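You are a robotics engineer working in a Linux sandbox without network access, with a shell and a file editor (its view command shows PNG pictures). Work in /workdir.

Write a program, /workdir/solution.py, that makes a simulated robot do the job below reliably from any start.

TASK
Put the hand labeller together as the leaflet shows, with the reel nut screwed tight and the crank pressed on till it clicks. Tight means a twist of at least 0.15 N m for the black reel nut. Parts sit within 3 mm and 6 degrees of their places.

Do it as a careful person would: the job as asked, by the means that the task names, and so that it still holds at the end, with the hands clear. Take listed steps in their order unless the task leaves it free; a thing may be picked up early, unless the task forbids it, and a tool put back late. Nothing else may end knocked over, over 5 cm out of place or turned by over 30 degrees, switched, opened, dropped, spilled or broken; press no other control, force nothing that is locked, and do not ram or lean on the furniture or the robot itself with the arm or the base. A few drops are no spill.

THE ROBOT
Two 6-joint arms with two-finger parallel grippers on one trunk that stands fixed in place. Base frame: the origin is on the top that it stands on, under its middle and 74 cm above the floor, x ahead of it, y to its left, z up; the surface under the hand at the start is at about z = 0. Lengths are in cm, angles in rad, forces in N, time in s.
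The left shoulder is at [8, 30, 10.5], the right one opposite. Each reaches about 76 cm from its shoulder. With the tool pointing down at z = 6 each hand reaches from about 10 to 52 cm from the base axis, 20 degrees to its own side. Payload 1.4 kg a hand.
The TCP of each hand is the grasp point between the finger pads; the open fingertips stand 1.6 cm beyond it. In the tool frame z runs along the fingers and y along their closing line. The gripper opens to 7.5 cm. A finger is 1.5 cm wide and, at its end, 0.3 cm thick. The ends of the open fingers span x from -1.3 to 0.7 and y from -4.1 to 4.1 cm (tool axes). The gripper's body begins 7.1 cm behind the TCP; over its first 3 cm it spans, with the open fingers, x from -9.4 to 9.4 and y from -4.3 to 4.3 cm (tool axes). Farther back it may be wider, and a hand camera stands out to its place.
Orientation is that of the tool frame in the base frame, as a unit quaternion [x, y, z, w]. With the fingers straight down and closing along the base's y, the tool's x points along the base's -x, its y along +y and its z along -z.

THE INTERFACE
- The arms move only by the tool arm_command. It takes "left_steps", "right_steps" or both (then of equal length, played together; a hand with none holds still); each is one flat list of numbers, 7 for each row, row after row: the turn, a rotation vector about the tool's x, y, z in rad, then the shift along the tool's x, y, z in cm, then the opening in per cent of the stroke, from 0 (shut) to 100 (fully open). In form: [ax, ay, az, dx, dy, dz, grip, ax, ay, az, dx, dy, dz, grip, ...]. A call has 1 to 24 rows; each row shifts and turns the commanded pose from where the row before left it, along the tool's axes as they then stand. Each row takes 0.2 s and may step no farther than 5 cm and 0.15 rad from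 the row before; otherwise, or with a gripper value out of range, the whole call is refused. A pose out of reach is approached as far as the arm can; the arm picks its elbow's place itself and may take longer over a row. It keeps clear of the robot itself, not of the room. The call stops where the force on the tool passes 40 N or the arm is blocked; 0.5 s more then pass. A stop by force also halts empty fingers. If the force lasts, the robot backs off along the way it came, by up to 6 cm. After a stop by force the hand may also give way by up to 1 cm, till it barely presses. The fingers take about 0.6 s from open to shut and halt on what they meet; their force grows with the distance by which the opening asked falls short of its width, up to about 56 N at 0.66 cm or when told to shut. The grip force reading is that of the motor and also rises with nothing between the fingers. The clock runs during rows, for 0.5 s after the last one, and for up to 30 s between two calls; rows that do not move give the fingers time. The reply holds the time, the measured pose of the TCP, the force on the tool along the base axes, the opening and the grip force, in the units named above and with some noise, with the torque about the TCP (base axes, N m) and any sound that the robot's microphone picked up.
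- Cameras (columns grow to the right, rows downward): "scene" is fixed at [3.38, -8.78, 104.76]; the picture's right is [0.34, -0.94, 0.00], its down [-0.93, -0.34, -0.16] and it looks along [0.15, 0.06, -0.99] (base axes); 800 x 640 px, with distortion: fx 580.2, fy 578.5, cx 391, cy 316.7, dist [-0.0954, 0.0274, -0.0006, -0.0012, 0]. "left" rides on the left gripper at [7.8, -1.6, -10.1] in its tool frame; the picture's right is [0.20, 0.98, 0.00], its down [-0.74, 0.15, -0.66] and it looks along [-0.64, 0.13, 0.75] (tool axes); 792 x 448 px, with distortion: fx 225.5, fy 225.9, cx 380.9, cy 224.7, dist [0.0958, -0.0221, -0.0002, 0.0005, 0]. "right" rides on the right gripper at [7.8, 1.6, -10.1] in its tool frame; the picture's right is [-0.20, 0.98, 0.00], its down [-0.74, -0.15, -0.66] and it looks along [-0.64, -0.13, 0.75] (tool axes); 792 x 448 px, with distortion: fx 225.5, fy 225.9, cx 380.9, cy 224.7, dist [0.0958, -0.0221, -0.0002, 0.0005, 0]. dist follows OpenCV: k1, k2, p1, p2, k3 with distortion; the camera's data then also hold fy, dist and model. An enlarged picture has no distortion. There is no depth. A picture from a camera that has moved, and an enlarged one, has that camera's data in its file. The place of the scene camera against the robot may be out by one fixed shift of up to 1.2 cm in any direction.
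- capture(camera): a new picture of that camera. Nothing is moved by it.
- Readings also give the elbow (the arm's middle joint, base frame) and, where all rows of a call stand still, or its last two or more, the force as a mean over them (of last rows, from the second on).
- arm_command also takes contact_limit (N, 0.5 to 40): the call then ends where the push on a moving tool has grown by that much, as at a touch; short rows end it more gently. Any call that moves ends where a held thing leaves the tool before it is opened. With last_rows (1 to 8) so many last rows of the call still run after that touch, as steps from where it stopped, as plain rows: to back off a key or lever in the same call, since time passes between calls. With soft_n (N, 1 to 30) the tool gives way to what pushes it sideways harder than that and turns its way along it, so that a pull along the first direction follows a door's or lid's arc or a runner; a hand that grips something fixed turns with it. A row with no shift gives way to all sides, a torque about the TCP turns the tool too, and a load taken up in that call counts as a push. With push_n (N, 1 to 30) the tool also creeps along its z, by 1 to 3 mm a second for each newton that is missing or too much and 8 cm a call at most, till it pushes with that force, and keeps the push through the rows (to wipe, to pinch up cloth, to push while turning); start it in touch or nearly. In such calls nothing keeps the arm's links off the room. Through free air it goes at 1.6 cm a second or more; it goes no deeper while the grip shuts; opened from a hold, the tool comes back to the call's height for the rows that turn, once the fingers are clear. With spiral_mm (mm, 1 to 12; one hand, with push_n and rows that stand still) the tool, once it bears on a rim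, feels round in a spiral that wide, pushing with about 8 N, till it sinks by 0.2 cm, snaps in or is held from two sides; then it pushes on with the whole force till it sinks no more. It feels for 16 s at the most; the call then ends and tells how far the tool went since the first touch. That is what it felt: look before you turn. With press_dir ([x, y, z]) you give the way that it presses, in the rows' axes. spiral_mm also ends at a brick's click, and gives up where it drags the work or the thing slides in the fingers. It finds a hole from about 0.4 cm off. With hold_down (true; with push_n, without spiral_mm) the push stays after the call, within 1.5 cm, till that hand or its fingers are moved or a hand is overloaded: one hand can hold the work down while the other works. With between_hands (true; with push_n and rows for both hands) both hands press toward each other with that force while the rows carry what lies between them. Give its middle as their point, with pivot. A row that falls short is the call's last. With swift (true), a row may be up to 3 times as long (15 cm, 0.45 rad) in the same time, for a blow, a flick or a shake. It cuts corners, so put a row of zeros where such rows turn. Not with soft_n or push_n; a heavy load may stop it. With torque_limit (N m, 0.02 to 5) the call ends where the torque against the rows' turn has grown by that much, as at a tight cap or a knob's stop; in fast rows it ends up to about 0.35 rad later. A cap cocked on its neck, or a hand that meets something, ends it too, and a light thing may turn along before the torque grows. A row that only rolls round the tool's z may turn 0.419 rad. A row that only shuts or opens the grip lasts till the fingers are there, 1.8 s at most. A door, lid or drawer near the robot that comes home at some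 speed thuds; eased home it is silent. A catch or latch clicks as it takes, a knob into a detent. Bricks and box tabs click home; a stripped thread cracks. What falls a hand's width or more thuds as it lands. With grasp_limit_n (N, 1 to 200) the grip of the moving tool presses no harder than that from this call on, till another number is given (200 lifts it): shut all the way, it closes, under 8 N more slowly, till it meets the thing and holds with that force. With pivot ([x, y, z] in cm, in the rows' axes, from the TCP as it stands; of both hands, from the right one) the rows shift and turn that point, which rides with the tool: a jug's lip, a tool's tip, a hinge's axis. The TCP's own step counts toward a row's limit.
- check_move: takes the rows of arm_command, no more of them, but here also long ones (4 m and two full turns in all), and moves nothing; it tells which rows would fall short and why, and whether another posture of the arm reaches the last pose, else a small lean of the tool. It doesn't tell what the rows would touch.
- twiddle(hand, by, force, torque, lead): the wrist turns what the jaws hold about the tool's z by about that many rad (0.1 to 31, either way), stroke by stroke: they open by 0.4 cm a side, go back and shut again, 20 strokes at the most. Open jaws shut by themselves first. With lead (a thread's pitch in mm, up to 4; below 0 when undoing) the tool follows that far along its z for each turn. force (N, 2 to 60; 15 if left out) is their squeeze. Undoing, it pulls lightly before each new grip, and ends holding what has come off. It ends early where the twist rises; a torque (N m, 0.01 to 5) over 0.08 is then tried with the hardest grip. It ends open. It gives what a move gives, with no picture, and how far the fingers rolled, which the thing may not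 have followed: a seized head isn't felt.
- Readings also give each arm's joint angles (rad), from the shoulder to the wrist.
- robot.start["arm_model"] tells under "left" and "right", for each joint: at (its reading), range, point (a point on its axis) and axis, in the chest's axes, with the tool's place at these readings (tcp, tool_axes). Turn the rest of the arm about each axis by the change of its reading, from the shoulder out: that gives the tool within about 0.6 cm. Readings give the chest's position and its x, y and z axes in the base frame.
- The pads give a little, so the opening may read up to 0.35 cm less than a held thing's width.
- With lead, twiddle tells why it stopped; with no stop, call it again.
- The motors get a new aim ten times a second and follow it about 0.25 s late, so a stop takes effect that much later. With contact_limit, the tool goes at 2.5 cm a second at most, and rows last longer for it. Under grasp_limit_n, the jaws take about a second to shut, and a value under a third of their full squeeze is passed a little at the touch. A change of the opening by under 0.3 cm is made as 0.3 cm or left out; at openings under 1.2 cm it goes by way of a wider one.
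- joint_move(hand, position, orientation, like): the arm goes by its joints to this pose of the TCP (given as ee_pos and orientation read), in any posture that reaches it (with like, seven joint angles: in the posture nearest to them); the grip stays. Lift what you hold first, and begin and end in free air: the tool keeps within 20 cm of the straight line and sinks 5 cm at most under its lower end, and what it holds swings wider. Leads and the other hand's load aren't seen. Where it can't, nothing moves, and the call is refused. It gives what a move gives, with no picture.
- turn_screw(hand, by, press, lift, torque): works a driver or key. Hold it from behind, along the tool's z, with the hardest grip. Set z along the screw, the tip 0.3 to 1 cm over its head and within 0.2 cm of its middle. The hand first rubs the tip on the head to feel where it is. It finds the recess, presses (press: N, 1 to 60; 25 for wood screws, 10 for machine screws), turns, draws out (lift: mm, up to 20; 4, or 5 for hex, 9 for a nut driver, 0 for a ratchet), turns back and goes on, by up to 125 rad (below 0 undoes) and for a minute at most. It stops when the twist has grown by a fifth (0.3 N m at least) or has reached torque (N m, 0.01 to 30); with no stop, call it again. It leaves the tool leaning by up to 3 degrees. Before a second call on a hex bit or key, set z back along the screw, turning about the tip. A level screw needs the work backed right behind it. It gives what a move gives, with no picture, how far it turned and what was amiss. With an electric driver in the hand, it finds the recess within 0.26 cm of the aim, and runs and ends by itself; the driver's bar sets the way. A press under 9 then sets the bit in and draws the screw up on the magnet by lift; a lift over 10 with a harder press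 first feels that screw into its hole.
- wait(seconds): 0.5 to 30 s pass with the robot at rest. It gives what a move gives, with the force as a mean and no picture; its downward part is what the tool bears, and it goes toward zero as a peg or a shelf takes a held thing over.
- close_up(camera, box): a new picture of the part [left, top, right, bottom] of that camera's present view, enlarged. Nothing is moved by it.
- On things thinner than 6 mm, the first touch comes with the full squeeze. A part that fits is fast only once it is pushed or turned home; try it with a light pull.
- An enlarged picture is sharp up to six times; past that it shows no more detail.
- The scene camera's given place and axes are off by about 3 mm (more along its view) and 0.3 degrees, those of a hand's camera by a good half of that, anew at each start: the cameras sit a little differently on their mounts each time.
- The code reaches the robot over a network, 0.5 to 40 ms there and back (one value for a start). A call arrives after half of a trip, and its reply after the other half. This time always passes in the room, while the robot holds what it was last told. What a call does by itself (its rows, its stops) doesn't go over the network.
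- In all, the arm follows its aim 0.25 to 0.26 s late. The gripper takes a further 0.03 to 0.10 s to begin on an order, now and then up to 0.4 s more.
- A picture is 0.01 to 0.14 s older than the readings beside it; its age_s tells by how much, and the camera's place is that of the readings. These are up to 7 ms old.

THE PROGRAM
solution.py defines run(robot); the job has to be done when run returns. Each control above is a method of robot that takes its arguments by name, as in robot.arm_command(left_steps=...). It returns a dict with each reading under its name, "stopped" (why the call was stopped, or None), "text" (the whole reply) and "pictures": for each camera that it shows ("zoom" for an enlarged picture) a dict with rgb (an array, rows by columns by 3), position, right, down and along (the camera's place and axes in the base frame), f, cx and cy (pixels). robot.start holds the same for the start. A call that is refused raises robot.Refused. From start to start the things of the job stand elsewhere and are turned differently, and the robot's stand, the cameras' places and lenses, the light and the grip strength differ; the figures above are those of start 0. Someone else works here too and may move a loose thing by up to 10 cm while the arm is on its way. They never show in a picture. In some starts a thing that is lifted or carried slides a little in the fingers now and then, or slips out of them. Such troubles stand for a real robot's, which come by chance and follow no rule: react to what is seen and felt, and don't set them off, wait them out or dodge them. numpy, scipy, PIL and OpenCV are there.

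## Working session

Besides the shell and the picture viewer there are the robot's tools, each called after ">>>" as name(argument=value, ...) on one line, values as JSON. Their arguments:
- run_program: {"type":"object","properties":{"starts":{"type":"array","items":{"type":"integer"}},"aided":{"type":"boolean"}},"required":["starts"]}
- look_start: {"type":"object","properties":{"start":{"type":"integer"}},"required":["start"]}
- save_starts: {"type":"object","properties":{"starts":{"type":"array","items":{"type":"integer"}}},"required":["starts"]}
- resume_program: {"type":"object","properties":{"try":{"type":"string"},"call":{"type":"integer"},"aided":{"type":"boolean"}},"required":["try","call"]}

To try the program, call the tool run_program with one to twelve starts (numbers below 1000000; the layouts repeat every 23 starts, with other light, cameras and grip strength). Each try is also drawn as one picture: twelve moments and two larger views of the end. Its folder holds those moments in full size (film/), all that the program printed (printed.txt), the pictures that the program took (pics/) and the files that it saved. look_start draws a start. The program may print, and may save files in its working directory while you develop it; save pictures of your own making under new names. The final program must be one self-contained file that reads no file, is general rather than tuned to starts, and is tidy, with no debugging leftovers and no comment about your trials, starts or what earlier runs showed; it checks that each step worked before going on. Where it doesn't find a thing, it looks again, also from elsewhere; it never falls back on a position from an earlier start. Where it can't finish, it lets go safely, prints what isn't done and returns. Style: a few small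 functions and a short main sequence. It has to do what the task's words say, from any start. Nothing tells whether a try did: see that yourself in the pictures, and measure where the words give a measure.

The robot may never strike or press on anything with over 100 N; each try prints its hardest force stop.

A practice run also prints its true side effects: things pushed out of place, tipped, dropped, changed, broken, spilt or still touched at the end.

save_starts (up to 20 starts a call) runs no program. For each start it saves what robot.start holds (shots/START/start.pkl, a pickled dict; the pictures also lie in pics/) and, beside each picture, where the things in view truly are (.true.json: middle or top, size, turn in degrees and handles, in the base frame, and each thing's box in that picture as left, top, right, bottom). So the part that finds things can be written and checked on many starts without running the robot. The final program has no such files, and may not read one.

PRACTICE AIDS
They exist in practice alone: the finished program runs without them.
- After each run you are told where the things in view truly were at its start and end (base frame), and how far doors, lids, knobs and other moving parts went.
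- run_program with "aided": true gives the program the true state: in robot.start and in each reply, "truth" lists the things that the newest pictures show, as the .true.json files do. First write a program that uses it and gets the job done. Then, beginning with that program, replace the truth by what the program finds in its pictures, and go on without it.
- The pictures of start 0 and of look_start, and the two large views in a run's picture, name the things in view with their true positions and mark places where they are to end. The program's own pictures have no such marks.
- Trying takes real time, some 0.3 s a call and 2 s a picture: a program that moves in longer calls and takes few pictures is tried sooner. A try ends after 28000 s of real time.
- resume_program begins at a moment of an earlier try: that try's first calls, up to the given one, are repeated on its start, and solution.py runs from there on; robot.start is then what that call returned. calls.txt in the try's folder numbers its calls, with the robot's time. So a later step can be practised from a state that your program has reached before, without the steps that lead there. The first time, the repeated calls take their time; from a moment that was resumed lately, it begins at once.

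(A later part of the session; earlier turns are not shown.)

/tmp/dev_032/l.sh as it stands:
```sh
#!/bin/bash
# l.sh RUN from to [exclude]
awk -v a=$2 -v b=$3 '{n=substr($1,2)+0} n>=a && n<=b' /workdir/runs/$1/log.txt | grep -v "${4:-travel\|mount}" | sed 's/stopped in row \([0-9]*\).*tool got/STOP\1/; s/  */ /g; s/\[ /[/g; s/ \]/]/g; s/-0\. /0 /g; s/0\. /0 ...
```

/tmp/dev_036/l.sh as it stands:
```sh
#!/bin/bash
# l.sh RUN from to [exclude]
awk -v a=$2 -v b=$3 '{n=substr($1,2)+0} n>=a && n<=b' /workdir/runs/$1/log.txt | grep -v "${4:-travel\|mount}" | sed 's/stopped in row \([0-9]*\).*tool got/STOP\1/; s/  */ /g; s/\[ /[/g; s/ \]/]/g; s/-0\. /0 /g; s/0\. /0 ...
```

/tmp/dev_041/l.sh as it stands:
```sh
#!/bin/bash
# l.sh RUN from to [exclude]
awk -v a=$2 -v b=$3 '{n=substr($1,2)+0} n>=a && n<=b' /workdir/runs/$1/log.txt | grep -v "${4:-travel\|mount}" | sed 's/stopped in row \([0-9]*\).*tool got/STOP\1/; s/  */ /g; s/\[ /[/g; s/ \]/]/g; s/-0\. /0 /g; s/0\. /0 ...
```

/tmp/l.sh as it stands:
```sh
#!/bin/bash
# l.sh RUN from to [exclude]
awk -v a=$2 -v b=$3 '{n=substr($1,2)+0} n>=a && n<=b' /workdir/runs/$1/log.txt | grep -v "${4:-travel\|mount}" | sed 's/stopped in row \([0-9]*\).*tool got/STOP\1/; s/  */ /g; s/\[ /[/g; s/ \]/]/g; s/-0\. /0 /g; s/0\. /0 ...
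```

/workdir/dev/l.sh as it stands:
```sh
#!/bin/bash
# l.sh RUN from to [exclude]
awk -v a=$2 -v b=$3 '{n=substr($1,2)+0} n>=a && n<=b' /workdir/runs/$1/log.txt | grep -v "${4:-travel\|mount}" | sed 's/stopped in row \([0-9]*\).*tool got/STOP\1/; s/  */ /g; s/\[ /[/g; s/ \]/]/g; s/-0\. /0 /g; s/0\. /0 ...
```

```bash
cd /workdir; bash /tmp/l.sh 041_start40 640 804 'spot|mount' 200 | head -110
```

```text
[643 t683] plan crank cost 17.4 right lean 94 grip 5.7 HALT [16.75 -11. 1.18] [0 131.6 122.8] tilt 0
[643 t683] travel right 0 [1.28 -0.02 2.06 1.11 -0.01 -0.29]
[645 t693] measure crank flat 0.65 free 0.69 seen 140 sunk 0.00 [11.99 -8.95 0.83] free-flat [0.01 -0.02 0 -0.02 -0.03 0.07] 
[645 t693] measure crank flat 0.65 free 0.69 seen 140 sunk 0.00 [11.99 -8.95 0.83] free-flat [0.01 -0.02 0 -0.02 -0.03 0.06] 
[647 t696] measure crank flat 0.69 free 0.72 seen 158 sunk 0.00 [12.09 -8.96 0.87] free-flat [0 -0.01 0 -0.01 -0.03 0.05] 
[650 t699] measure crank flat 0.70 free 0.70 seen 154 sunk 0.00 [12.07 -8.94 0.92] free-flat [0 -0.01 0 -0.01 -0.02 0.03] 
[651 t701] gripped 5.64 30.7 [0 0.01 0 -0.02 0.06 -0.15]
[653 t703] load plain 0.62 free 0.66 seen 129 w 5.64 plain [0 0 0 0.08 -0.01 0.] free [0.02 0 0 0.12 0.01 -0.06] 
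[653 t703] travel right 0 [1.17 0.04 2.09 1.02 -0.02 -0.39]
[655 t705] load plain 0.65 free 0.65 seen 129 w 5.64 plain [0 0 0 0.08 -0.01 -0.] free [0.01 0 0 0.11 0 -0.05] 
[656 t706] aside crank 0.0 [16.75 -11. 1.18] [0 131.6 122.8]
[657 t708] down 6 True [0 0 0 -0.05 0 -0.07] [0.2, -0.2, 2.1]
[659 t711] plan crank cost 7.6 left lean 45 grip 5.7 seat tilt 49
[659 t711] travel right 0 [-0.1 -0.7 1.7 0.2 0 0.]
[661 t717] travel left 0 [-1.23 0.02 2.25 0.06 0.27 0.22]
[664 t724] measure crank flat 0.38 free 0.59 seen 89 sunk 0.00 [14.98 -9.16 0.88] free-flat [-0.08 -0.03 0.03 0.04 -0.01 0.09] 
[664 t724] measure crank flat 0.38 free 0.62 seen 88 sunk 0.00 [14.98 -9.17 0.87] free-flat [-0.08 -0.04 0.03 0.04 0.02 0.12] 
[664 t724] plan crank cost 9.2 left lean 52 grip 5.7 seat tilt 47
[664 t724] travel left 0 [-1.26 0.02 2.22 0.11 0.21 0.23]
[666 t734] measure crank flat 0.37 free 0.58 seen 90 sunk 0.00 [14.94 -9.24 0.82] free-flat [-0.08 -0.03 0.03 0.04 -0.02 0.08] 
[666 t734] measure crank flat 0.38 free 0.58 seen 90 sunk 0.00 [14.94 -9.24 0.82] free-flat [-0.08 -0.04 0.03 0.04 0.06 0.15] 
[668 t737] measure crank flat 0.34 free 0.36 seen 94 sunk 0.00 [14.97 -9.14 0.99] free-flat [-0.1 -0.02 0.03 -0.09 -0.04 0.08] 
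[674 t742] measure crank flat 0.48 free 0.44 seen 91 sunk 0.00 [14.83 -9.31 0.94] free-flat [-0.1 -0.03 0.02 0.05 0.09 0.18] 
[676 t745] gripped 5.64 30.5 [0 0 0 -0.01 -0.04 0.01]
[678 t747] load plain 0.53 free 0.57 seen 76 w 5.64 plain [-0.01 0 0.01 -0.03 -0.02 -0.07] free [-0.03 0.01 0.01 0.01 0.02 -0.14] 
[678 t747] travel left 2 [-1.15 0.59 1.58 1.14 -0.89 1.37]
[681 t752] load plain 0.33 free 0.45 seen 120 w 5.64 plain [0 -0.01 0 -0.02 -0.01 -0.08] free [-0.02 -0.02 0 0.07 0.01 -0.32] 
[681 t752] sight left score 0.65 seen 1016 reach 0.5 chi 4 [-0.05 -0.06 -0.11] [-0.3 0.2 0.2]
[684 t754] load plain 0.45 free 0.44 seen 116 w 5.64 plain [0 0 0 0 0 -0.] free [0 0.01 0 0.03 -0.02 -0.04] 
[684 t754] sight left score 0.64 seen 988 reach 0.5 chi 1 [0.01 -0.06 -0.03] [-0.1 0.1 0.]
[688 t758] down 8 False [0 0 0 0.04 0.03 0.33] [0.3, -1.3, 1.9]
[689 t759] eased [0 0 0 0.04 -0.01 0.37] [-1.7, 3.3, -0.5]
[690 t760] down 8 False [0.02 -0.02 -0.01 0.1 -0.01 0.33] [-1.0, -2.9, 5.8]
[691 t761] eased [0.02 -0.01 -0.01 0.08 0.04 0.44] [-1.1, -1.5, 1.7]
[695 t763] load plain 0.44 free 0.43 seen 118 w 5.64 plain [0 0 0 0 0 0.01] free [-0.01 0.03 0.01 0.08 -0.01 -0.06] 
[695 t763] sight left score 0.64 seen 989 reach 0.5 chi 6 [0.1 -0.1 0.01] [-0.1 0.1 -0.1]
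[703 t771] down 8 True [0.03 -0.04 -0.02 0.23 0.04 1.11] [0.1, 1.7, 0.0]
[704 t773] down 8 True [0.02 -0.05 -0.01 0.3 0.02 1.14] [-0.9, 1.7, 0.3]
[707 t774] load plain 0.43 free 0.41 seen 119 w 5.64 plain [0 0 0 0 0 -0.01] free [0 0.01 0.01 0.03 -0.01 -0.04] 
[707 t774] sight left score 0.63 seen 1017 reach 0.5 chi 2 [0.03 -0.07 0.05] [-0.2 0 0.1]
[712 t779] down 8 False [0.02 -0.01 0 0.13 0.06 0.31] [-1.9, -0.3, 2.9]
[713 t780] eased [0.02 -0.01 0 0.1 0.07 0.35] [-0.7, 0.8, -0.3]
[714 t781] down 8 True [0.02 -0.01 -0.01 0.09 0.09 0.36] [-0.2, 0.8, 0.5]
[717 t782] load plain 0.45 free 0.39 seen 120 w 5.64 plain [0 0 0 0 -0.01 -0.02] free [0 0.02 0.01 0.03 -0.02 -0.04] 
[717 t782] sight left score 0.64 seen 1013 reach 0.5 chi 1 [-0.01 0 0.03] [-0.1 -0.1 0.2]
[723 t789] down 8 False [0.01 -0.02 -0.01 -0.03 -0.01 0.51] [-0.4, 0.3, 1.1]
[724 t790] eased [0.01 -0.01 0 -0.03 -0.04 0.6] [0.0, 0.7, -0.9]
[725 t791] down 8 False [0.01 -0.01 0 -0.03 -0.03 0.31] [0.5, -5.5, 2.3]
[726 t792] eased [0 0 0 -0.04 -0.04 0.34] [-0.7, 0.7, -1.0]
[727 t793] down 8 True [0.01 0 0 -0.04 -0.07 0.34] [-1.0, 3.6, -0.1]
[730 t794] load plain 0.43 free 0.43 seen 118 w 5.64 plain [0 0 0 0 -0.01 -0.02] free [0 0 0 0.02 -0.01 -0.02] 
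[730 t794] sight left score 0.64 seen 992 reach 0.5 chi 0 [-0.01 -0.01 0.02] [-0.1 0 0.]
[737 t801] down 8 False [0 -0.01 0 0.12 -0.03 0.3] [-1.8, 1.8, 4.3]
[738 t802] eased [0.01 -0.01 0 0.11 -0.02 0.35] [-0.6, -0.3, 0.7]
[739 t803] down 8 False [0.01 -0.01 -0.01 0.16 0 0.32] [-0.3, -3.8, 3.4]
[740 t804] eased [0.01 -0.01 -0.01 0.12 0.03 0.36] [-0.1, -1.4, -0.3]
[744 t806] load plain 0.43 free 0.39 seen 119 w 5.64 plain [0 0 0 0 -0.01 -0.01] free [0 0.02 0.01 0.05 -0.02 -0.04] 
[744 t806] sight left score 0.64 seen 1018 reach 0.5 chi 1 [0.02 -0.03 0.02] [-0.1 0 -0.]
[751 t813] down 8 True [0.02 -0.03 -0.01 0.13 0.09 1.1] [0.9, -2.8, -1.1]
[752 t815] down 8 True [0.01 -0.03 -0.01 0.15 0.06 1.08] [-0.5, 2.5, -0.3]
[756 t816] load plain 0.43 free 0.44 seen 119 w 5.64 plain [0 0 0 0 0 -0.] free [-0.01 0.04 0.01 0.09 -0.01 -0.06] 
[756 t816] sight left score 0.65 seen 981 reach 0.5 chi 1 [0 -0.03 0.02] [-0.1 0.1 0.]
[760 t821] down 8 False [0.01 -0.02 -0.01 0.13 0.02 0.34] [-0.9, -1.8, 3.9]
[761 t822] eased [0.01 -0.02 0 0.13 0.02 0.39] [-0.2, -0.6, 1.3]
[762 t823] down 8 False [0.01 -0.01 0 0.12 -0.01 0.29] [-0.5, 0.6, 3.5]
[763 t824] eased [0.01 -0.01 0 0.1 -0.01 0.36] [-0.8, -1.5, 1.1]
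[766 t826] on pin crank 0.61 [-0.01 0 -0.01 -0.03 0.05 0.03] 
[766 t826] askew 0.62 merit 17.7 18.4 length 51 [-0.01 0 -0.01 -0.04 0.05 0.04]
[766 t826] poke left 4.8 [-0.07 -0.02 3.96] [175. 23. -23.]
[766 t826] travel left 2 [-0.74 0.56 1.05 1.28 0.02 0.04]
[769 t832] on pin crank 0.61 [-0.01 0 -0.01 0 0.01 -0.06] 
[771 t834] on pin crank 0.60 [0 0 -0.01 0.1 0.09 0.08] 
[775 t839] press 10 [0 0 0 -0.07 0.02 -0.7] [0.2, 1.1, 10.3] []
[776 t840] press 22 [-0.01 -0.01 0 -0.08 0.01 -0.97] [-0.7, 0.4, 20.5] ['heard: snap']
[777 t842] turn crank left 0.0 2.14 [3.97 -0.3 3.94] [-145.6 84. 25.7] 1.6
[777 t842] travel left 0 [-0.66 0.45 1.22 1.45 0.35 1.42]
[779 t845] on pin crank 0.51 [0 0 -0.02 0.05 0 -0.06] 
[781 t847] on pin crank 0.61 [-0.01 0 0.01 -0.06 -0.04 0.04] 
[787 t857] on pin crank 0.61 [0 0 -0.01 -0.01 0.02 -0.07] 
[787 t857] turn crank right 0.0 0.48 [0.34 0 1.79] [-177.3 0 31.3] 2.2
[787 t857] travel left 0 [0.1 -0.7 1.7 0.2 0 0.]
[788 t861] travel right 0 [0.77 0.52 1.19 1.11 -0.12 -0.31]
[790 t866] on pin crank 0.63 [-0.01 -0.01 -0.01 0.03 0.04 -0.09] 
[792 t867] on pin crank 0.49 [-0.01 -0.01 0 -0.04 0.07 0.08] 
[799 t875] on pin crank 0.62 [-0.01 -0.01 -0.03 0.04 0.05 0.03] 
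[803 t878] park left 0 [0.01 0.13 0 0.04 0.03 0.01 0.06 0.16]
[803 t878] park right 0 [0 0.08 0 0.03 0.03 0 0.02 0.18]
[803 t878] travel right 0 [-0.1 -0.7 1.7 0.2 0 0.]
```

```bash
cd /workdir; cat dev/c_arm.py dev/d_vision.py dev/e_finding.py | grep -v '# DEV'
```

```text
# ---------------------------------------------------------------- the arm's kinematics and bulk

HANDS = ("left", "right")
SIDE = {"left": 1, "right": -1}
SHOULDER = {hand: np.array([6.0, 30.0 * side, 10.5]) for hand, side in SIDE.items()}
LINKS = [((0, 0, 0), Z), ((2, 0, 0), Y), ((0, 0, 26.4), Y), ((-6, 0, 24.5), Y), ((0, 0, 7.4), X), ((0, 0, 0), Z)]
MASSES = [(1, (0, 0, 13), 1.5), (2, (-5, 0, 13), 1.0), (3, (-2, 0, 4), 0.45), (4, (0, 0, 2), 0.4), (5, (1, 0, 7), 0.7)]
TOOL = pose((4.4, 0, 16.65))
LOWEST = np.array([-2.58, -1.53, 0.04, -1.536, -1.536, -2.059])
HIGHEST = np.array([2.58, 2.05, 3.05, 1.536, 1.536, 2.059])
STROKE = 7.5


def link_poses(hand, q):
    """The frames of the six joints and of the tool, for joint angles (... x 6)."""
    frames = [pose(SHOULDER[hand])]
    for k, (offset, axis) in enumerate(LINKS):
        frames.append(frames[-1] @ pose(offset, np.multiply.outer(q[..., k], axis)))
    return frames[1:] + [frames[-1] @ TOOL]


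def joints_for(hand, tool, offsets=0.0):
    """Joint angles for tool pose(s), and how far (rad) they stay from every limit; below zero: out of reach."""
    wrist = (tool @ inv(TOOL))[..., :3, 3] - SHOULDER[hand]
    swing = np.arctan2(wrist[..., 1], wrist[..., 0])
    local = spin(Z, -swing) @ tool
    pitch = np.arctan2(local[..., 0, 2], local[..., 2, 2]) % (2 * np.pi)
    yaw = -np.arcsin(np.clip(local[..., 1, 2], -1, 1))
    rest = spin(X, -yaw) @ spin(Y, -pitch) @ local
    out = np.hypot(wrist[..., 0], wrist[..., 1]) - 2 - 7.4 * np.sin(pitch)
    up = wrist[..., 2] - 7.4 * np.cos(pitch)
    upper, fore = 26.4, np.hypot(6, 24.5)
    cosine = (out ** 2 + up ** 2 - upper ** 2 - fore ** 2) / (2 * upper * fore)
    bend = np.arccos(np.clip(cosine, -1, 1))
    lift = np.arctan2(out, up) - np.arctan2(fore * np.sin(bend), upper + fore * np.cos(bend))
    elbow = bend + np.arctan2(6, 24.5)
    q = np.stack([swing, lift, elbow, pitch - lift - elbow, yaw, np.arctan2(rest[..., 1, 0], rest[..., 0, 0])], -1)
    return q, np.minimum(np.minimum(q - offsets - LOWEST, HIGHEST - q + offsets).min(-1), 2 * (0.97 - cosine))


def weight_torques(hand, q):
    """What the arm's own weight asks of joints two to five (N m)."""
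    frames, torques = link_poses(hand, q), np.zeros(q.shape)
    for link, middle, mass in MASSES:
        for joint in range(1, link + 1):
            lever = (frames[link] @ np.r_[middle, 1])[..., :3] - frames[joint][..., :3, 3]
            torques[..., joint] += np.sum(np.cross(lever, -0.0981 * mass * Z) * (frames[joint][..., :3, :3] @ LINKS[joint][1]), -1)
    return torques[..., 1:5]


def pointing(at, heading, lean=0.0):
    """Tool pose(s) with the fingers down, the camera behind them as seen along heading, leaning that way by lean."""
    return pose(at) @ spin(Z, heading) @ spin(Y, np.pi - lean)


def finger_shape(width):
    """Both fingers as the hand's camera sees them, in the tool's frame."""
    pad = [(x, y, z) for x, z in ((-0.57, 1.58), (0.52, 1.58), (1.1, -5.8), (-5.4, -5.8), (-1.96, 0)) for y in (0, 0.12)]
    knee = [(x, y, -1.14) for x in (0.71, -2.4) for y in (0.12, 0.61)]
    tip = [(x, y, z) for x, z in ((-0.55, 1.58), (0.5, 1.58), (-1.76, 0)) for y in (0.12, 0.29)]
    root = [(x, y, z) for x in (-4.9, 1.08) for y in (0.12, 2.35) for z in (-5.8, -6.5)]
    fingers = [Solid(np.add(points, (0, width / 2 + 0.015, 0)) * (1, side, 1), weight)
               for side in (1, -1) for points, weight in ((pad, 1), (tip + knee, 1), (knee + root, 0))]
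    return fingers + [box((-9, 1.3), (-4.6, 4.6), (-10, -6.7), weight=0)]


def hand_balls(width, side):
    """Balls (x, y, z, radius) that fill the gripper and its camera, in the tool's frame."""
    balls = []
    for z in (1.58, 1.1, 0.6, 0, -0.7, -1.5, -2.4, -3.4, -4.4, -5.3, -6.2):
        back = np.interp(z, (-6.2, -5.3, -3.6, 0, 1.58), (-8, -6, -4.2, -2, -0.6))
        front, thick = np.interp(z, (-5.8, 1.58), (1.1, 0.6)), np.interp(z, (-5.9, -1.15, 1.58), (2.3, 0.6, 0.3))
        radius = 0.07 * (1.58 - z)
        for x in np.linspace(back, front, 2 + int((front - back) / (0.45 + 2 * radius))):
            balls += [(x, s * (width / 2 + y), z, radius) for s in (1, -1) for y in (radius, thick)]
    balls += [(x, y, -8.4, 1.8) for x in np.linspace(-8.2, 0, 5) for y in np.linspace(-3.3, 3.3, 4)]
    balls += [(x, y, -6.1, 0.8) for x in (-9.2, -7.8) for y in np.linspace(-3.8, 3.8, 7)]
    balls += [(-4.4, 0, -12, 3.4), (-8.3, 0, -11.8, 2.4), (1.5, -0.6 * side, -12.3, 1.2), (4.8, -1.1 * side, -11.6, 1.2)]
    return np.array(balls + [(8.3, -1.6 * side, -10.7, 2.0)])


def carried(poses, balls):
    """Balls carried by each of several poses."""
    points = place(poses, balls[:, :3])
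    return np.concatenate([points, np.broadcast_to(balls[:, 3:], points.shape[:-1] + (1,))], -1)


def arm_balls(frames):
    """Balls that fill the upper arm, and balls that fill the forearm and wrist, for link_poses' frames."""
    upper = carried(frames[1], np.array([(0, 2, 0, 3.8), (0, -2, 0, 3.8)] + [(0, 0, z, 3.9) for z in range(3, 28, 3)]))
    fore = carried(frames[2], np.array([(-6, 0, z, 4.5) for z in np.linspace(2, 24.5, 7)]))
    return upper, np.concatenate([fore, carried(frames[3], np.array([(0, 0, 3.5, 4.8), (0, 0, 7.4, 4.6)]))], -2)


STAND = [drum(5.0, 0, 2.5, sides=12), drum(2.5, 0, 90, sides=12),
         *(drum(4.2, 0, 8, SHOULDER[hand][:2], sides=12) for hand in HANDS),
         *(box((2.4, 9.6), np.add(SHOULDER[hand][1], (-10, 10)), (0, 0.5)) for hand in HANDS)]


# ---------------------------------------------------------------- fitting shapes to pictures

class View:
    """An enlarged (undistorted) picture with its camera's pose, and the bodies that may hide things in it."""

    def __init__(self, picture, camera=None, screens=()):
        self.camera = camera_pose(picture) if camera is None else camera
        self.f, self.centre = picture["f"], np.array([picture["cx"], picture["cy"]])
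        self.image, self.screens = picture["rgb"].astype(np.float32), list(screens)
        self.size = np.array(self.image.shape[1::-1])
        self.slopes = {}

    def behind(self, screens):
        """The same view with more bodies that may hide things."""
        view = copy.copy(self)
        view.screens = self.screens + screens
        return view

    def project(self, points):
        local = place(inv(self.camera), points)
        return self.f * local[..., :2] / np.maximum(local[..., 2:], 1e-3) + self.centre

    def scale(self, at):
        """Pixels per cm at a pose."""
        return self.f / norm(at[:3, 3] - self.camera[:3, 3])

    def ray(self, pixels):
        flat = (np.asarray(pixels, float) - self.centre) / self.f
        return np.concatenate([flat, np.ones_like(flat[..., :1])], -1) @ self.camera[:3, :3].T

    def on_level(self, pixels, height):
        ray = self.ray(pixels)
        return self.camera[:3, 3] + ray * (height - self.camera[2, 3]) / ray[..., 2:]

    def holds(self, pixels, border=3):
        return ((pixels > border) & (pixels < self.size - 1 - border)).all(-1)

    def edge_strength(self, pixels, normals, level):
        """Colour change across the normals at pixels (points x steps x 2), in units of the picture's grain."""
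        if level not in self.slopes:
            image = self.image
            for _ in range(level):
                image = cv2.pyrDown(image)
            image = cv2.GaussianBlur(image, (0, 0), 0.8)
            gx, gy = cv2.Sobel(image, -1, 1, 0), cv2.Sobel(image, -1, 0, 1)
            self.slopes[level] = gx, gy, np.median(norm(gx[::3, ::3], axis=2)) + 1.5
        gx, gy, grain = self.slopes[level]
        at = (pixels / 2 ** level).astype(np.float32)
        gx, gy = (cv2.remap(g, at, None, cv2.INTER_LINEAR) for g in (gx, gy))
        nx, ny = normals.T[:, :, None, None].astype(np.float32)
        across, along = norm(gx * nx + gy * ny, axis=2), norm(gy * nx - gx * ny, axis=2)
        return np.maximum(across - along, 0) * self.holds(pixels) / grain


def camera_pose(picture):
    axes = Rotation.from_matrix(np.column_stack([picture["right"], picture["down"], picture["along"]]))
    return pose(picture["position"], axes.as_rotvec())


def enlarge(robot, name, camera, points=None):
    """An enlarged picture of the part of a camera's view that holds these points, or of all of it."""
    lens = robot.start["pictures"][name]
    size = np.array(lens["rgb"].shape[1::-1])
    low, high = np.zeros(2), size
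    if points is not None:
        local = place(inv(camera), points)
        flat = np.clip(local[:, :2] / np.maximum(local[:, 2:], 0.1), -1.6, 1.6)
        square = np.sum(flat ** 2, 1, keepdims=True)
        pixels = flat * (1 + lens["dist"][0] * square + lens["dist"][1] * square ** 2) * lens["f"] + (lens["cx"], lens["cy"])
        low, high = np.clip(pixels.min(0), 0, size), np.clip(pixels.max(0), 0, size)
    half = size / 2 * np.clip(1.1 * ((high - low) / size).max(), 1 / 6, 1)
    middle = np.clip((low + high) / 2, half, size - half)
    return robot.close_up(camera=name, box=[int(v) for v in np.r_[middle - half, middle + half]])["pictures"]["zoom"]


def around(middle, radius):
    return middle + radius * np.vstack([np.eye(3), -np.eye(3)])


def contour(view, shape, at, spacing):
    """The visible edge points of a shape at a pose: places and directions in its own frame, and weights."""
    eye = place(inv(at), view.camera[:3, 3])
    found = [solid.outline(eye, spacing * min(1.0, solid.radius ** 0.5) if solid.weight else np.inf) for solid in shape]
    points, tangents = (np.concatenate(part) for part in zip(*found))
    owner = np.repeat(np.arange(len(shape)), [len(p) for p, _ in found])
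    world = place(at, points)
    keep = view.holds(view.project(world)) & (norm(np.cross(tangents, unit(eye - points)), axis=1) > 0.15)
    for index, solid in enumerate(shape):
        keep &= ~solid.hides(points, eye, -0.01) | (owner == index)
    for solids, where, margin in view.screens:
        back = inv(where)
        for solid in solids:
            keep &= ~solid.hides(place(back, world), place(back, view.camera[:3, 3]), margin)
    return points[keep], tangents[keep], np.array([solid.weight for solid in shape])[owner[keep]]


class Matches:
    """The picture's edges found within reach (cm) across a shape's contour."""

    STEPS = np.arange(-9, 10)

    def __init__(self, view, shape, at, reach, spacing):
        self.view = view
        self.points, tangents, self.weights = contour(view, shape, at, spacing)
        world = place(at, self.points)
        self.pixels = view.project(world)
        along = unit(view.project(world + 0.01 * tangents @ at[:3, :3].T) - self.pixels)
        self.normals = along[:, ::-1] * [1, -1]
        cells = (self.pixels // (1.5 * spacing * view.scale(at))) @ (1, 1j)
        _, cell, crowd = np.unique(cells, return_inverse=True, return_counts=True)
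        self.lengths = self.weights / crowd[cell]  # edges that fall together in the picture count once
        self.offsets = self.strength = np.zeros((len(world), len(self.STEPS) - 2))
        self.stride = 1.0
        if len(world):
            self.stride = max(0.7, reach * view.f / np.median(norm(world - view.camera[:3, 3], axis=1)) / 8)
            line = self.pixels[:, None] + self.stride * self.STEPS[:, None] * self.normals[:, None]
            s = view.edge_strength(line, self.normals, int(np.clip(np.log2(self.stride) + 0.2, 0, 4)))
            before, here, after = s[:, :-2], s[:, 1:-1], s[:, 2:]
            self.offsets = self.stride * (self.STEPS[1:-1] + 0.5 * (before - after) / np.minimum(before - 2 * here + after, -1e-6))
            self.strength = ((here > before) & (here >= after)) * here ** 2 / (here ** 2 + 25)
            self.strength *= np.sqrt(here / (here.max(1, keepdims=True) + 1e-6))

    def pull(self, at, width):
        """Per point: the way (pixels) to the likely edge, the trust in it, and how a step of the pose moves it."""
        world = place(at, self.points)
        shift = np.sum((self.view.project(world) - self.pixels) * self.normals, 1)
        miss = self.offsets - shift[:, None]
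        chance = self.strength * np.exp(-0.5 * (miss / (width * self.stride)) ** 2)
        total = chance.sum(1)
        local = place(inv(self.view.camera), world)
        slope = np.column_stack([self.normals, -np.sum(self.normals * local[:, :2], 1) / local[:, 2]])
        slope = (self.view.f / local[:, 2:] * slope) @ self.view.camera[:3, :3].T
        jacobian = np.hstack([np.cross(world - at[:3, 3], slope), slope])
        return (chance * miss).sum(1) / (total + 1e-9), total / (total + 0.15), jacobian


class Fit:
    """A fitted pose with its covariance; score is the share of the contour that lies on edges, merit grows with its length."""

    def __init__(self, at, cov, matches):
        trust = np.concatenate([match.pull(at, 0.8)[1] for match in matches])
        weights = np.concatenate([match.weights for match in matches])
        lengths = np.concatenate([match.lengths for match in matches])
        self.at, self.cov, self.seen, self.length = at, cov, weights.sum(), lengths.sum()
        self.score = trust @ weights / (self.seen + 1e-6)
        self.merit = (trust - 0.25) @ lengths

    def discount(self, share):
        self.merit -= share * self.score * self.length
        self.score *= 1 - share


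def fit(views, shape, prior, cov, reaches, start=None, spacing=None):
    """The pose near prior that lays the shape's contour on the edges of the pictures."""
    at, belief = (prior if start is None else start), inv(cov)
    for reach in reaches:
        matches = [Matches(view, shape, at, reach, spacing or min(0.3, 12 / view.scale(at))) for view in views]
        for width in (4, 3, 2, 1.5, 1, 0.8, 0.8):
            information, wanted = belief.copy(), belief @ gap(at, prior)
            for match in matches:
                miss, trust, jacobian = match.pull(at, width)
                weighted = jacobian.T * (0.1 * trust * match.weights / (width * match.stride) ** 2)
                information += weighted @ jacobian
                wanted += weighted @ miss
            at = nudge(at, np.linalg.solve(information, wanted))
    return Fit(at, inv(information), matches)


def spread(turn, shift, lever=np.zeros(3)):
    """A covariance from the spreads of turn (rad) and shift (cm), each one number or three, of a point at lever."""
    carry = np.eye(6)
    carry[3:, :3] = np.cross(lever, np.eye(3)).T
    return carry @ np.diag(np.r_[np.ones(3) * turn, np.ones(3) * shift] ** 2) @ carry.T


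def slide(view, shape, at, reach):
    """The merit and pose of a shape at the place, on its level and within reach (cm), where it meets most edges."""
    match, stride = Matches(view, shape, at, 0.1, 0.35), 0.16 * view.scale(at)
    if not len(match.points):
        return -np.inf, at
    shifts = np.mgrid[-reach:reach:0.16, -reach:reach:0.16].reshape(2, -1).T * view.scale(at)
    strength = view.edge_strength(match.pixels[:, None] + shifts, match.normals, int(np.clip(np.log2(stride) - 0.5, 0, 4)))
    merits = match.lengths @ (strength / (strength + 12) - 0.25)
    return merits.max(), pose(view.on_level(view.project(at[:3, 3]) + shifts[merits.argmax()], at[2, 3]) - at[:3, 3]) @ at


def best_fit(views, shape, priors, cov, reaches, keep=3, jitters=0):
    """Fit roughly from each of several poses, and from random ones about them, then finely from the best."""
    steps = np.vstack([np.zeros(6), 0.7 * RANDOM.multivariate_normal(np.zeros(6), cov, jitters)])
    spacing = np.clip(30 / views[0].scale(priors[0]), 0.2, max(0.4, max(solid.radius for solid in shape) / 15))
    rough = [(fit(views, shape, prior, cov, reaches[:1], nudge(prior, step), spacing), prior) for prior in priors for step in steps]
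    rough.sort(key=lambda pair: -pair[0].merit)
    return max((fit(views, shape, prior, cov, reaches[1:], first.at) for first, prior in rough[:keep]), key=lambda f: f.merit)


# ---------------------------------------------------------------- finding things by their colour

def likeness(colours, colour, darker=0.3, brighter=0.25, tint=0.06):
    """How well (0 to 1) colours match a colour, given how much darker, brighter or tinted they may look."""
    seen, wanted = np.log(colours + 15), np.log(colour + 15)
    bright = (seen - wanted).mean(-1)
    hue = norm(seen - wanted - bright[..., None], axis=-1) / (tint * (1 + 6 * np.std(wanted, axis=-1) * 3 ** 0.5))
    return np.exp(-0.5 * (hue ** 2 + (bright / np.where(bright < 0, darker, brighter)) ** 2))


class Map:
    """A picture redrawn as the table seen from straight above, without what the robot (balls) hides."""

    CELL, LEVEL = 0.25, 1.6
    GRID = np.stack(np.meshgrid(np.arange(-4, 64, CELL), np.arange(-60, 60, CELL), LEVEL, indexing="ij"), -1)[:, :, 0]

    def __init__(self, view, balls):
        self.view = view
        hidden = np.zeros(view.image.shape[:2], np.uint8)
        for ball in balls[place(inv(view.camera), balls[:, :3])[:, 2] > balls[:, 3] + 1]:
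            radius = ball[3] * view.f / norm(ball[:3] - view.camera[:3, 3])
            cv2.circle(hidden, view.project(ball[:3]).astype(int).tolist(), int(radius), 1, -1)
        pixels = view.project(self.GRID).astype(np.float32)
        self.shown = view.holds(pixels) & (cv2.remap(hidden, pixels, None, cv2.INTER_NEAREST) == 0)
        self.colours = cv2.remap(view.image, pixels, None, cv2.INTER_LINEAR) + 1

    def slab(self, tint, half_x, half_y, headings, height):
        """The pose of the rectangle within whose rim a tint (weights of log red, green, blue) stands out most."""
        tinted = np.log(self.colours + 15) @ tint
        tinted = np.where(self.shown, np.clip(tinted - np.median(tinted[self.shown]), -0.25, 0.25), 0).astype(np.float32)
        reach = int((np.hypot(half_x, half_y) + 3) / self.CELL)
        cells = np.stack(np.mgrid[-reach:reach + 1, -reach:reach + 1], -1) * self.CELL
        found = []
        for heading in headings:
            core, inner, outer = (within(spin(Z, heading), cells, half_x + d, half_y + d) for d in (-2, 0, 2))
            kernel = (inner & ~core) / (inner & ~core).sum() - (outer & ~inner) / (outer & ~inner).sum()
            match = cv2.filter2D(tinted, -1, kernel, borderType=cv2.BORDER_CONSTANT)
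            found.append((match.max(), *self.GRID[np.unravel_index(match.argmax(), match.shape)][:2], heading))
        _, x, y, heading = max(found)
        return pose((x, y, height), heading * Z)

    def balanced(self, board, base):
        """The map with the light's colour and unevenness taken out, and without the leaflet and the robot's stand."""
        ground = np.where(within(board, self.GRID, 33, 15)[..., None], WOOD, TABLE)
        ground[within(base, self.GRID, 13, 7.5)] = GREEN
        self.shown &= ~within(board @ pose((0, 40, 0)), self.GRID, 25, 23) & (norm(self.GRID[..., :2], axis=2) > 5.5)
        self.shown &= within(board, self.GRID, 54, 35)
        for shoulder in SHOULDER.values():
            self.shown &= ~within(pose(shoulder - 6 * X), self.GRID, 10, 10.5)
        light = self.colours / ground
        light[~self.shown] = np.median(light[self.shown], axis=0) if self.shown.any() else 1
        self.colours /= cv2.resize(median_filter(light[3::6, 3::6], (13, 13, 1)), self.shown.shape[::-1])
        bare = likeness(self.colours, ground, 0.1, 0.06, 0.03)
        rim = within(board, self.GRID, 34, 16) & ~within(board, self.GRID, 32, 14)
        bare[rim] = np.maximum(*(likeness(self.colours[rim], colour, 0.1, 0.06, 0.03) for colour in (WOOD, TABLE)))
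        self.odd, self.changed = (1 - bare) * self.shown, np.zeros(self.shown.shape)
        return self

    def compare(self, before):
        """Mark what has changed since an earlier map by the same camera."""
        self.changed = (1 - likeness(self.colours, before.colours, 0.07, 0.07, 0.04)) * self.shown * before.shown

    def like(self, kind, cells=...):
        """How much cells look like a kind of part. The plate mirrors its surroundings, so it shows only as a change."""
        looks = 0.2 + 0.8 * self.changed[cells] if kind is PLATE else likeness(self.colours[cells], kind.colour)
        return looks * self.odd[cells]

    def spots(self, kind, taken, most):
        """Places, the likeliest first, where a patch of the kind's colour and size stands out on all sides."""
        like, size = self.like(kind), kind.shape[0].half[0] / self.CELL
        disc = cv2.getStructuringElement(cv2.MORPH_ELLIPSE, (2 * int(size) + 1,) * 2)
        rim = cv2.GaussianBlur(like + 0.3 * ~self.shown, (0, 0), 0.2 * size)
        ring = [np.roll(rim, ((1.3 * size + 3) * way[:2, 0]).round().astype(int), (0, 1)) for way in SPINS[::2]]
        contrast = cv2.filter2D(like, -1, disc / disc.sum()) - np.percentile(ring, 70, axis=0)
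        for middle, radius in taken:
            contrast[norm(self.GRID - self.view.on_level(self.view.project(middle), self.LEVEL), axis=2) < radius] = 0
        while most and contrast.max() > 0.06:
            spot = self.GRID[np.unravel_index(contrast.argmax(), contrast.shape)]
            contrast[norm(self.GRID - spot, axis=2) < kind.shape[0].radius + 1] = 0
            most -= 1
            yield spot

    def cells(self, points):
        cells = (self.view.on_level(self.view.project(points), self.LEVEL) - self.GRID[0, 0])[:, :2] / self.CELL
        return tuple(np.clip(cells.round().astype(int), 0, np.array(self.shown.shape) - 1).T)

    def shows(self, point):
        return self.shown[self.cells(around(point, 1.5))].all()

    def agreement(self, kind, at):
        """How well the colours within the outline of a part's first solid match the part."""
        solid = kind.shape[0]
        return self.like(kind, self.cells(place(at, solid.middle + 0.7 * (solid.points - solid.middle)))).mean()


def identify(view, kind, spot, ground, rests, reach):
    """Fits of a part, resting in each of these ways, that show its first solid within reach of spot; the best first."""
    fits = []
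    for rest in rests:
        upright = kind.round and abs(rest[2, 2]) > 0.99
        poses = SPINS[:1 if upright else None] @ rest
        middles = place(poses, kind.shape[0].middle[None])[:, 0]
        poses[:, :3, 3] += view.on_level(view.project(spot), ground + middles[0, 2]) - middles
        slid = sorted((slide(view, kind.shape, at, reach) for at in poses), key=lambda pair: -pair[0])[:4]
        fits.append(best_fit([view], kind.shape, [at for _, at in slid], spread(0.2, 0.45), (0.7, 0.4, 0.25, 0.15, 0.12),
                             jitters=14 if upright else 2))
    return ranked(fits, 0.15)


def ranked(fits, share):
    """Fits in the order of their merit, that of the first counting more by this share."""
    return sorted(fits, key=lambda f: -f.merit - share * abs(f.merit) * (f is fits[0]))


def unspun(kind, at, like):
    """A round part's pose, turned about its own axis to be most like another."""
    turn = inv(at) @ like
    return at @ spin(Z, kind.round * np.arctan2(turn[1, 0] - turn[0, 1], turn[0, 0] + turn[1, 1]))


def laid_flat(kind, at, ground):
    """The pose nearest to at in which a part rests on a level surface."""
    ups = np.array([(rest @ twin)[2, :3] for rest in kind.rests + [np.eye(4)] for twin in kind.twins]) @ at[:3, :3].T
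    up = ups[ups[:, 2].argmax()]
    flat = spin(unit(np.cross(up, Z)), angle_between(up, Z)) @ at
    flat[:2, 3] += (place(at, kind.middle) - place(flat, kind.middle))[:2]
    flat[2, 3] += ground - place(flat, kind.points)[:, 2].min()
    return flat


def track(views, kind, at, cov, drift=0.05):
    """Fit a part in one view after the other, whose places may drift by so many cm; the score is that of the last."""
    for view in views:
        doubt = np.clip(np.trace(cov[3:, 3:]) ** 0.5 + kind.radius * np.trace(cov[:3, :3]) ** 0.5 / 3, 0.25, 1.2)
        reach = min(doubt, 0.8 * np.ptp(kind.points, axis=0).min())
        found = best_fit([view], kind.shape, [at], cov, np.geomspace(reach, 0.07, 4), jitters=int(18 * doubt ** 2 / reach))
        at = found.at = unspun(kind, found.at, at)
        cov = found.cov + spread(4 * DEG * drift, drift * np.array([1, 1, 0.5]))
    return found


def likelier(plain, free):
    """The fit with the tighter prior, unless the other is clearly better."""
    return plain if plain.merit > free.merit - 0.06 * free.length else free
```

```bash
cd /workdir; ls runs | tail -12; grep -h "measure peel" runs/040_*/log.txt | sed 's/free-flat \[[^]]*\]//' | head -20; grep -n "def true_near" -A12 dev/dbg.py
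```

```text
039_start18
039_start19
039_start7
040_start10
040_start18
040_start19
041_start35
041_start36
041_start37
041_start38
041_start39
041_start40
[201 t187 r249] measure peel plate flat 0.69 free 0.69 seen 68 sunk 0.09 [ 46.13 -16.32   2.49]  
[201 t187 r249] measure peel plate flat 0.16 free 0.11 seen 42 sunk 0.00 [ 45.65 -15.95   0.96]  
[203 t190 r253] measure peel plate flat 0.63 free 0.62 seen 72 sunk 0.09 [ 46.1  -16.31   2.51]  
[207 t193 r258] measure peel plate flat 0.59 free 0.59 seen 79 sunk 0.09 [ 46.13 -16.32   2.52]  
[270 t239 r340] measure peel plate flat 0.21 free 0.24 seen 44 sunk 0.18 [ 29.12 -13.77   4.01]  
[270 t239 r341] measure peel plate flat 0.15 free 0.29 seen 53 sunk 0.00 [ 28.72 -14.15   3.77]  
[270 t239 r342] measure peel plate flat 0.21 free 0.28 seen 54 sunk 0.00 [ 28.78 -14.35   3.76]  
[270 t239 r342] measure peel plate flat 0.30 free 0.25 seen 37 sunk 0.00 [ 27.17 -13.3    2.46]  
[276 t259 r359] measure peel plate flat 0.24 free 0.26 seen 52 sunk 0.00 [ 45.77 -16.29   2.46]  
[276 t259 r359] measure peel plate flat 0.15 free 0.42 seen 35 sunk 0.09 [ 46.17 -15.74   1.83]  
[276 t259 r360] measure peel plate flat 0.15 free 0.25 seen 74 sunk 0.03 [ 45.86 -16.6    1.91]  
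[276 t259 r361] measure peel plate flat 0.32 free 0.26 seen 70 sunk 0.00 [ 45.49 -16.26   2.39]  
[337 t337 r459] measure peel plate flat 0.37 free 0.76 seen 84 sunk 0.00 [ 30.67 -24.33   1.85]  
[337 t337 r459] measure peel plate flat 0.37 free 0.69 seen 74 sunk 0.00 [ 30.69 -24.29   1.73]  
[339 t340 r462] measure peel plate flat 0.40 free 0.77 seen 88 sunk 0.00 [ 30.72 -24.33   1.82]  
[425 t380 r533] measure peel plate flat 0.45 free 0.84 seen 102 sunk 0.00 [ 30.92 -24.29   1.72]  
[425 t380 r533] measure peel plate flat 0.48 free 0.83 seen 102 sunk 0.00 [ 30.93 -24.29   1.72]  
[427 t383 r536] measure peel plate flat 0.40 free 0.75 seen 119 sunk 0.00 [ 30.95 -24.28   1.72]  
[429 t385 r539] measure peel plate flat 0.36 free 0.68 seen 108 sunk 0.00 [ 31.01 -24.23   1.73]  
[450 t417 r574] measure peel plate flat 0.68 free 0.68 seen 90 sunk 0.00 [ 12.09 -11.94   0.06]  
55:def true_near(kind,p):
56-    c=[t for t in (_Log.last or []) if t['name'].split()[-1]==kind.name.split()[-1]]
57-    if not c: return ''
58-    t=min(c,key=lambda t:norm(np.array(t['centre'])-p)); return f"err{(p-t['centre']).round(2)} tilt {t['tilt']}"
59-def checkpoint(bench,tag=''):
60-    th=lambda t:(t.kind.name,t.at)
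61-    st=dict(furniture=[(s.points,s.weight) for s in bench.furniture],camera=bench.camera,board=bench.board,base=bench.base,cov=bench.cov,loose=[th(t) for t in bench.loose],fitted=[th(t) for t in bench.fitted],
62-        arms=[dict(errors=a.model.errors,held=a.held and th(a.held),**{k:getattr(a,k) for k in ('mount','given_mount','slack','opening','hold','first_hold','motors','width','held_width')}) for a in bench.arms],calls=_Log.calls)
63-    os.makedirs('ck',exist_ok=True); pickle.dump(st,open(f'ck/{_Log.calls:04d}_{tag}.pkl'.replace(' ','_'),'wb'))
64-    if not os.path.exists('ck/start.pk'): pickle.dump(bench.robot.start,open('ck/start.pk','wb'))
65-def restore(robot,run,call):
66-    d=glob.glob(f'/workdir/runs/{run}*')[0]; st=ld(glob.glob(f'{d}/ck/{call:04d}_*')[0]); robot.start=ld(d+'/ck/start.pk')
67-    kinds={s.kind.name:s.kind for s in JOB}; th=lambda t:Thing(kinds[t[0]],t[1])
```

```bash
cd /workdir; grep -H "measure peel" runs/040_*/log.txt | sed 's/free-flat \[[^]]*\]//; s/runs.040_//; s/.log.txt//; s/measure peel plate//; s/ t[0-9]* r[0-9]*//; s/  */ /g' | awk '{m=($3>$5)?$3:$5; if (m>0.5) print}' | awk '{k=$1; if (k!=p) print; p=k}' | cut -c1-100 | head -120
```

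```text
start10:[201] flat 0.69 free 0.69 seen 68 sunk 0.09 [ 46.13 -16.32 2.49] 
start10:[203] flat 0.63 free 0.62 seen 72 sunk 0.09 [ 46.1 -16.31 2.51] 
start10:[207] flat 0.59 free 0.59 seen 79 sunk 0.09 [ 46.13 -16.32 2.52] 
start10:[337] flat 0.37 free 0.76 seen 84 sunk 0.00 [ 30.67 -24.33 1.85] 
start10:[339] flat 0.40 free 0.77 seen 88 sunk 0.00 [ 30.72 -24.33 1.82] 
start10:[425] flat 0.45 free 0.84 seen 102 sunk 0.00 [ 30.92 -24.29 1.72] 
start10:[427] flat 0.40 free 0.75 seen 119 sunk 0.00 [ 30.95 -24.28 1.72] 
start10:[429] flat 0.36 free 0.68 seen 108 sunk 0.00 [ 31.01 -24.23 1.73] 
start10:[450] flat 0.68 free 0.68 seen 90 sunk 0.00 [ 12.09 -11.94 0.06] 
start10:[452] flat 0.57 free 0.57 seen 95 sunk 0.00 [ 11.96 -11.93 0.08] 
start10:[455] flat 0.63 free 0.63 seen 96 sunk 0.00 [ 12. -11.91 0.14] 
start10:[477] flat 0.58 free 0.65 seen 62 sunk 0.09 [ 29.1 -13.54 3.79] 
start10:[480] flat 0.50 free 0.59 seen 67 sunk 0.09 [ 29.16 -13.54 3.81] 
start10:[483] flat 0.69 free 0.70 seen 73 sunk 0.10 [ 29.12 -13.62 3.9 ] 
start10:[638] flat 0.35 free 0.64 seen 48 sunk 0.00 [ 25.29 -11.17 2.79] 
start10:[674] flat 0.27 free 0.75 seen 50 sunk 0.00 [24.7 -9.11 1.69] 
start10:[677] flat 0.39 free 0.72 seen 76 sunk 0.00 [24.9 -9.12 1.69] 
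start10:[679] flat 0.31 free 0.80 seen 83 sunk 0.00 [24.89 -9.17 1.68] 
start10:[681] flat 0.32 free 0.81 seen 85 sunk 0.00 [24.92 -9.12 1.72] 
start10:[707] flat 0.66 free 0.61 seen 65 sunk 0.09 [ 29.06 -13.6 3.88] 
start10:[710] flat 0.53 free 0.60 seen 67 sunk 0.09 [ 29.14 -13.54 3.8 ] 
start10:[714] flat 0.62 free 0.70 seen 73 sunk 0.09 [ 29.12 -13.54 3.83] 
start10:[842] flat 0.50 free 0.82 seen 101 sunk 0.00 [42.16 -9.5 2.48] 
start10:[844] flat 0.46 free 0.83 seen 114 sunk 0.00 [42.21 -9.51 2.52] 
start10:[849] flat 0.42 free 0.80 seen 111 sunk 0.00 [42.17 -9.47 2.52] 
start10:[878] flat 0.37 free 0.58 seen 72 sunk 0.09 [ 28.99 -13.72 4.13] 
start10:[880] flat 0.41 free 0.60 seen 73 sunk 0.17 [ 28.99 -13.68 4.03] 
start10:[909] flat 0.78 free 0.80 seen 58 sunk 0.00 [28.49 -8.97 2.4 ] 
start10:[912] flat 0.75 free 0.76 seen 55 sunk 0.00 [28.47 -8.97 2.42] 
start10:[916] flat 0.51 free 0.52 seen 53 sunk 0.00 [28.47 -8.97 2.44] 
start18:[119] flat 0.58 free 0.53 seen 68 sunk 0.00 [46.27 -7.85 2.4 ] 
start18:[155] flat 0.75 free 0.40 seen 79 sunk 0.00 [ 34.82 -11.65 2.11] 
start18:[157] flat 0.82 free 0.83 seen 79 sunk 0.00 [ 34.84 -11.63 2.05] 
start18:[164] flat 0.83 free 0.84 seen 80 sunk 0.00 [ 34.89 -11.68 2.01] 
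start18:[189] flat 0.58 free 0.57 seen 65 sunk 0.18 [29.23 -5.38 4.01] 
start18:[191] flat 0.53 free 0.61 seen 68 sunk 0.09 [29.21 -5.28 3.88] 
start18:[194] flat 0.52 free 0.59 seen 70 sunk 0.09 [29.14 -5.23 3.82] 
start18:[295] flat 0.77 free 0.77 seen 80 sunk 0.00 [32.52 -7.71 2.31] 
start18:[297] flat 0.81 free 0.72 seen 105 sunk 0.00 [32.58 -7.74 2.39] 
start18:[300] flat 0.83 free 0.83 seen 104 sunk 0.00 [32.61 -7.76 2.4 ] 
start18:[317] flat 0.85 free 0.48 seen 92 sunk 0.00 [ 11.87 -12.12 -0.33] 
start18:[319] flat 0.81 free 0.82 seen 75 sunk 0.00 [ 11.91 -12.07 -0.27] 
start18:[324] flat 0.83 free 0.84 seen 97 sunk 0.00 [ 11.78 -12.03 -0.31] 
start18:[392] flat 0.22 free 0.53 seen 31 sunk 0.15 [46.19 -8.2 1.32] 
start18:[558] flat 0.14 free 0.53 seen 30 sunk 0.05 [46.41 -8.15 1.64] 
start18:[803] flat 0.49 free 0.56 seen 21 sunk 0.00 [ 28.04 -11.25 5.44] 
start18:[984] flat 0.45 free 0.57 seen 22 sunk 0.00 [ 28.04 -11.26 5.45] 
start18:[1112] flat 0.54 free 0.45 seen 53 sunk 0.00 [ 29.15 -11.73 2.5 ] 
start18:[1377] flat 0.75 free 0.75 seen 98 sunk 0.00 [ 11.56 -11.79 0. ] 
start18:[1379] flat 0.79 free 0.78 seen 104 sunk 0.00 [ 11.57 -11.83 0.06] 
start18:[1384] flat 0.75 free 0.75 seen 103 sunk 0.00 [ 11.6 -11.82 0.09] 
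start18:[1409] flat 0.55 free 0.56 seen 64 sunk 0.18 [29.19 -5.43 3.96] 
start18:[1411] flat 0.54 free 0.54 seen 72 sunk 0.18 [29.16 -5.38 3.95] 
start18:[1415] flat 0.52 free 0.53 seen 73 sunk 0.18 [29.19 -5.35 3.99] 
start18:[1446] flat 0.53 free 0.45 seen 70 sunk 0.11 [24.66 8.36 0.98] 
start18:[1476] flat 0.43 free 0.68 seen 64 sunk 0.00 [24.78 9.55 1.65] 
start18:[1478] flat 0.45 free 0.83 seen 67 sunk 0.00 [24.92 9.63 1.45] 
start18:[1480] flat 0.38 free 0.83 seen 74 sunk 0.00 [24.8 9.57 1.52] 
start18:[1482] flat 0.38 free 0.69 seen 81 sunk 0.00 [24.85 9.6 1.57] 
start18:[1506] flat 0.53 free 0.53 seen 65 sunk 0.18 [29.17 -5.39 3.98] 
start18:[1508] flat 0.56 free 0.63 seen 72 sunk 0.18 [29.24 -5.38 3.93] 
start18:[1513] flat 0.53 free 0.61 seen 72 sunk 0.09 [29.3 -5.28 3.87] 
start18:[1666] flat 0.26 free 0.71 seen 65 sunk 0.00 [41.96 -9.49 1.74] 
start18:[1668] flat 0.37 free 0.70 seen 93 sunk 0.00 [41.82 -9.41 1.81] 
start18:[1670] flat 0.20 free 0.73 seen 105 sunk 0.00 [41.8 -9.39 1.83] 
start18:[1672] flat 0.20 free 0.75 seen 88 sunk 0.00 [41.8 -9.42 1.82] 
start19:[157] flat 0.55 free 0.58 seen 70 sunk 0.09 [46.07 -7.92 2.41] 
start19:[160] flat 0.57 free 0.55 seen 75 sunk 0.00 [46.07 -7.86 2.38] 
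start19:[163] flat 0.63 free 0.56 seen 80 sunk 0.00 [46.06 -7.82 2.37] 
start19:[228] flat 0.15 free 0.57 seen 41 sunk 0.06 [45.32 -8.56 1.99] 
start19:[337] flat 0.04 free 0.55 seen 77 sunk 0.00 [ 27.77 -10.86 5.08] 
start19:[465] flat 0.57 free 0.16 seen 34 sunk 0.00 [ 29. -10.78 2.47] 
start19:[618] flat 0.58 free 0.37 seen 32 sunk 0.00 [ 27.67 -10.63 4.05] 
start19:[620] flat 0.55 free 0.44 seen 38 sunk 0.00 [ 29. -10.4 2.48] 
start19:[744] flat 0.07 free 0.54 seen 70 sunk 0.00 [ 27.85 -11.61 5.27] 
start19:[867] flat 0.23 free 0.53 seen 34 sunk 0.00 [28.62 -5.61 3.84] 
start19:[1041] flat 0.43 free 0.56 seen 39 sunk 0.00 [ 27.47 -10.73 3.68] 
start19:[1117] flat 0.53 free 0.62 seen 39 sunk 0.00 [ 27.37 -10.74 4.13] 
start19:[1120] flat 0.52 free 0.43 seen 72 sunk 0.00 [ 27.32 -10.73 4.04] 
start19:[1372] flat 0.58 free 0.09 seen 12 sunk 0.00 [ 28.95 -11.72 2.51] 
start19:[1425] flat 0.05 free 0.58 seen 51 sunk 0.00 [28.1 -5.6 3.68] 
start19:[1445] flat 0.06 free 0.59 seen 40 sunk 0.00 [28.08 -5.85 3.93] 
start19:[1448] flat 0.17 free 0.68 seen 39 sunk 0.00 [28.03 -5.82 3.81] 
start19:[1604] flat 0.23 free 0.53 seen 54 sunk 0.00 [ 27.58 -11.8 5.11] 
```

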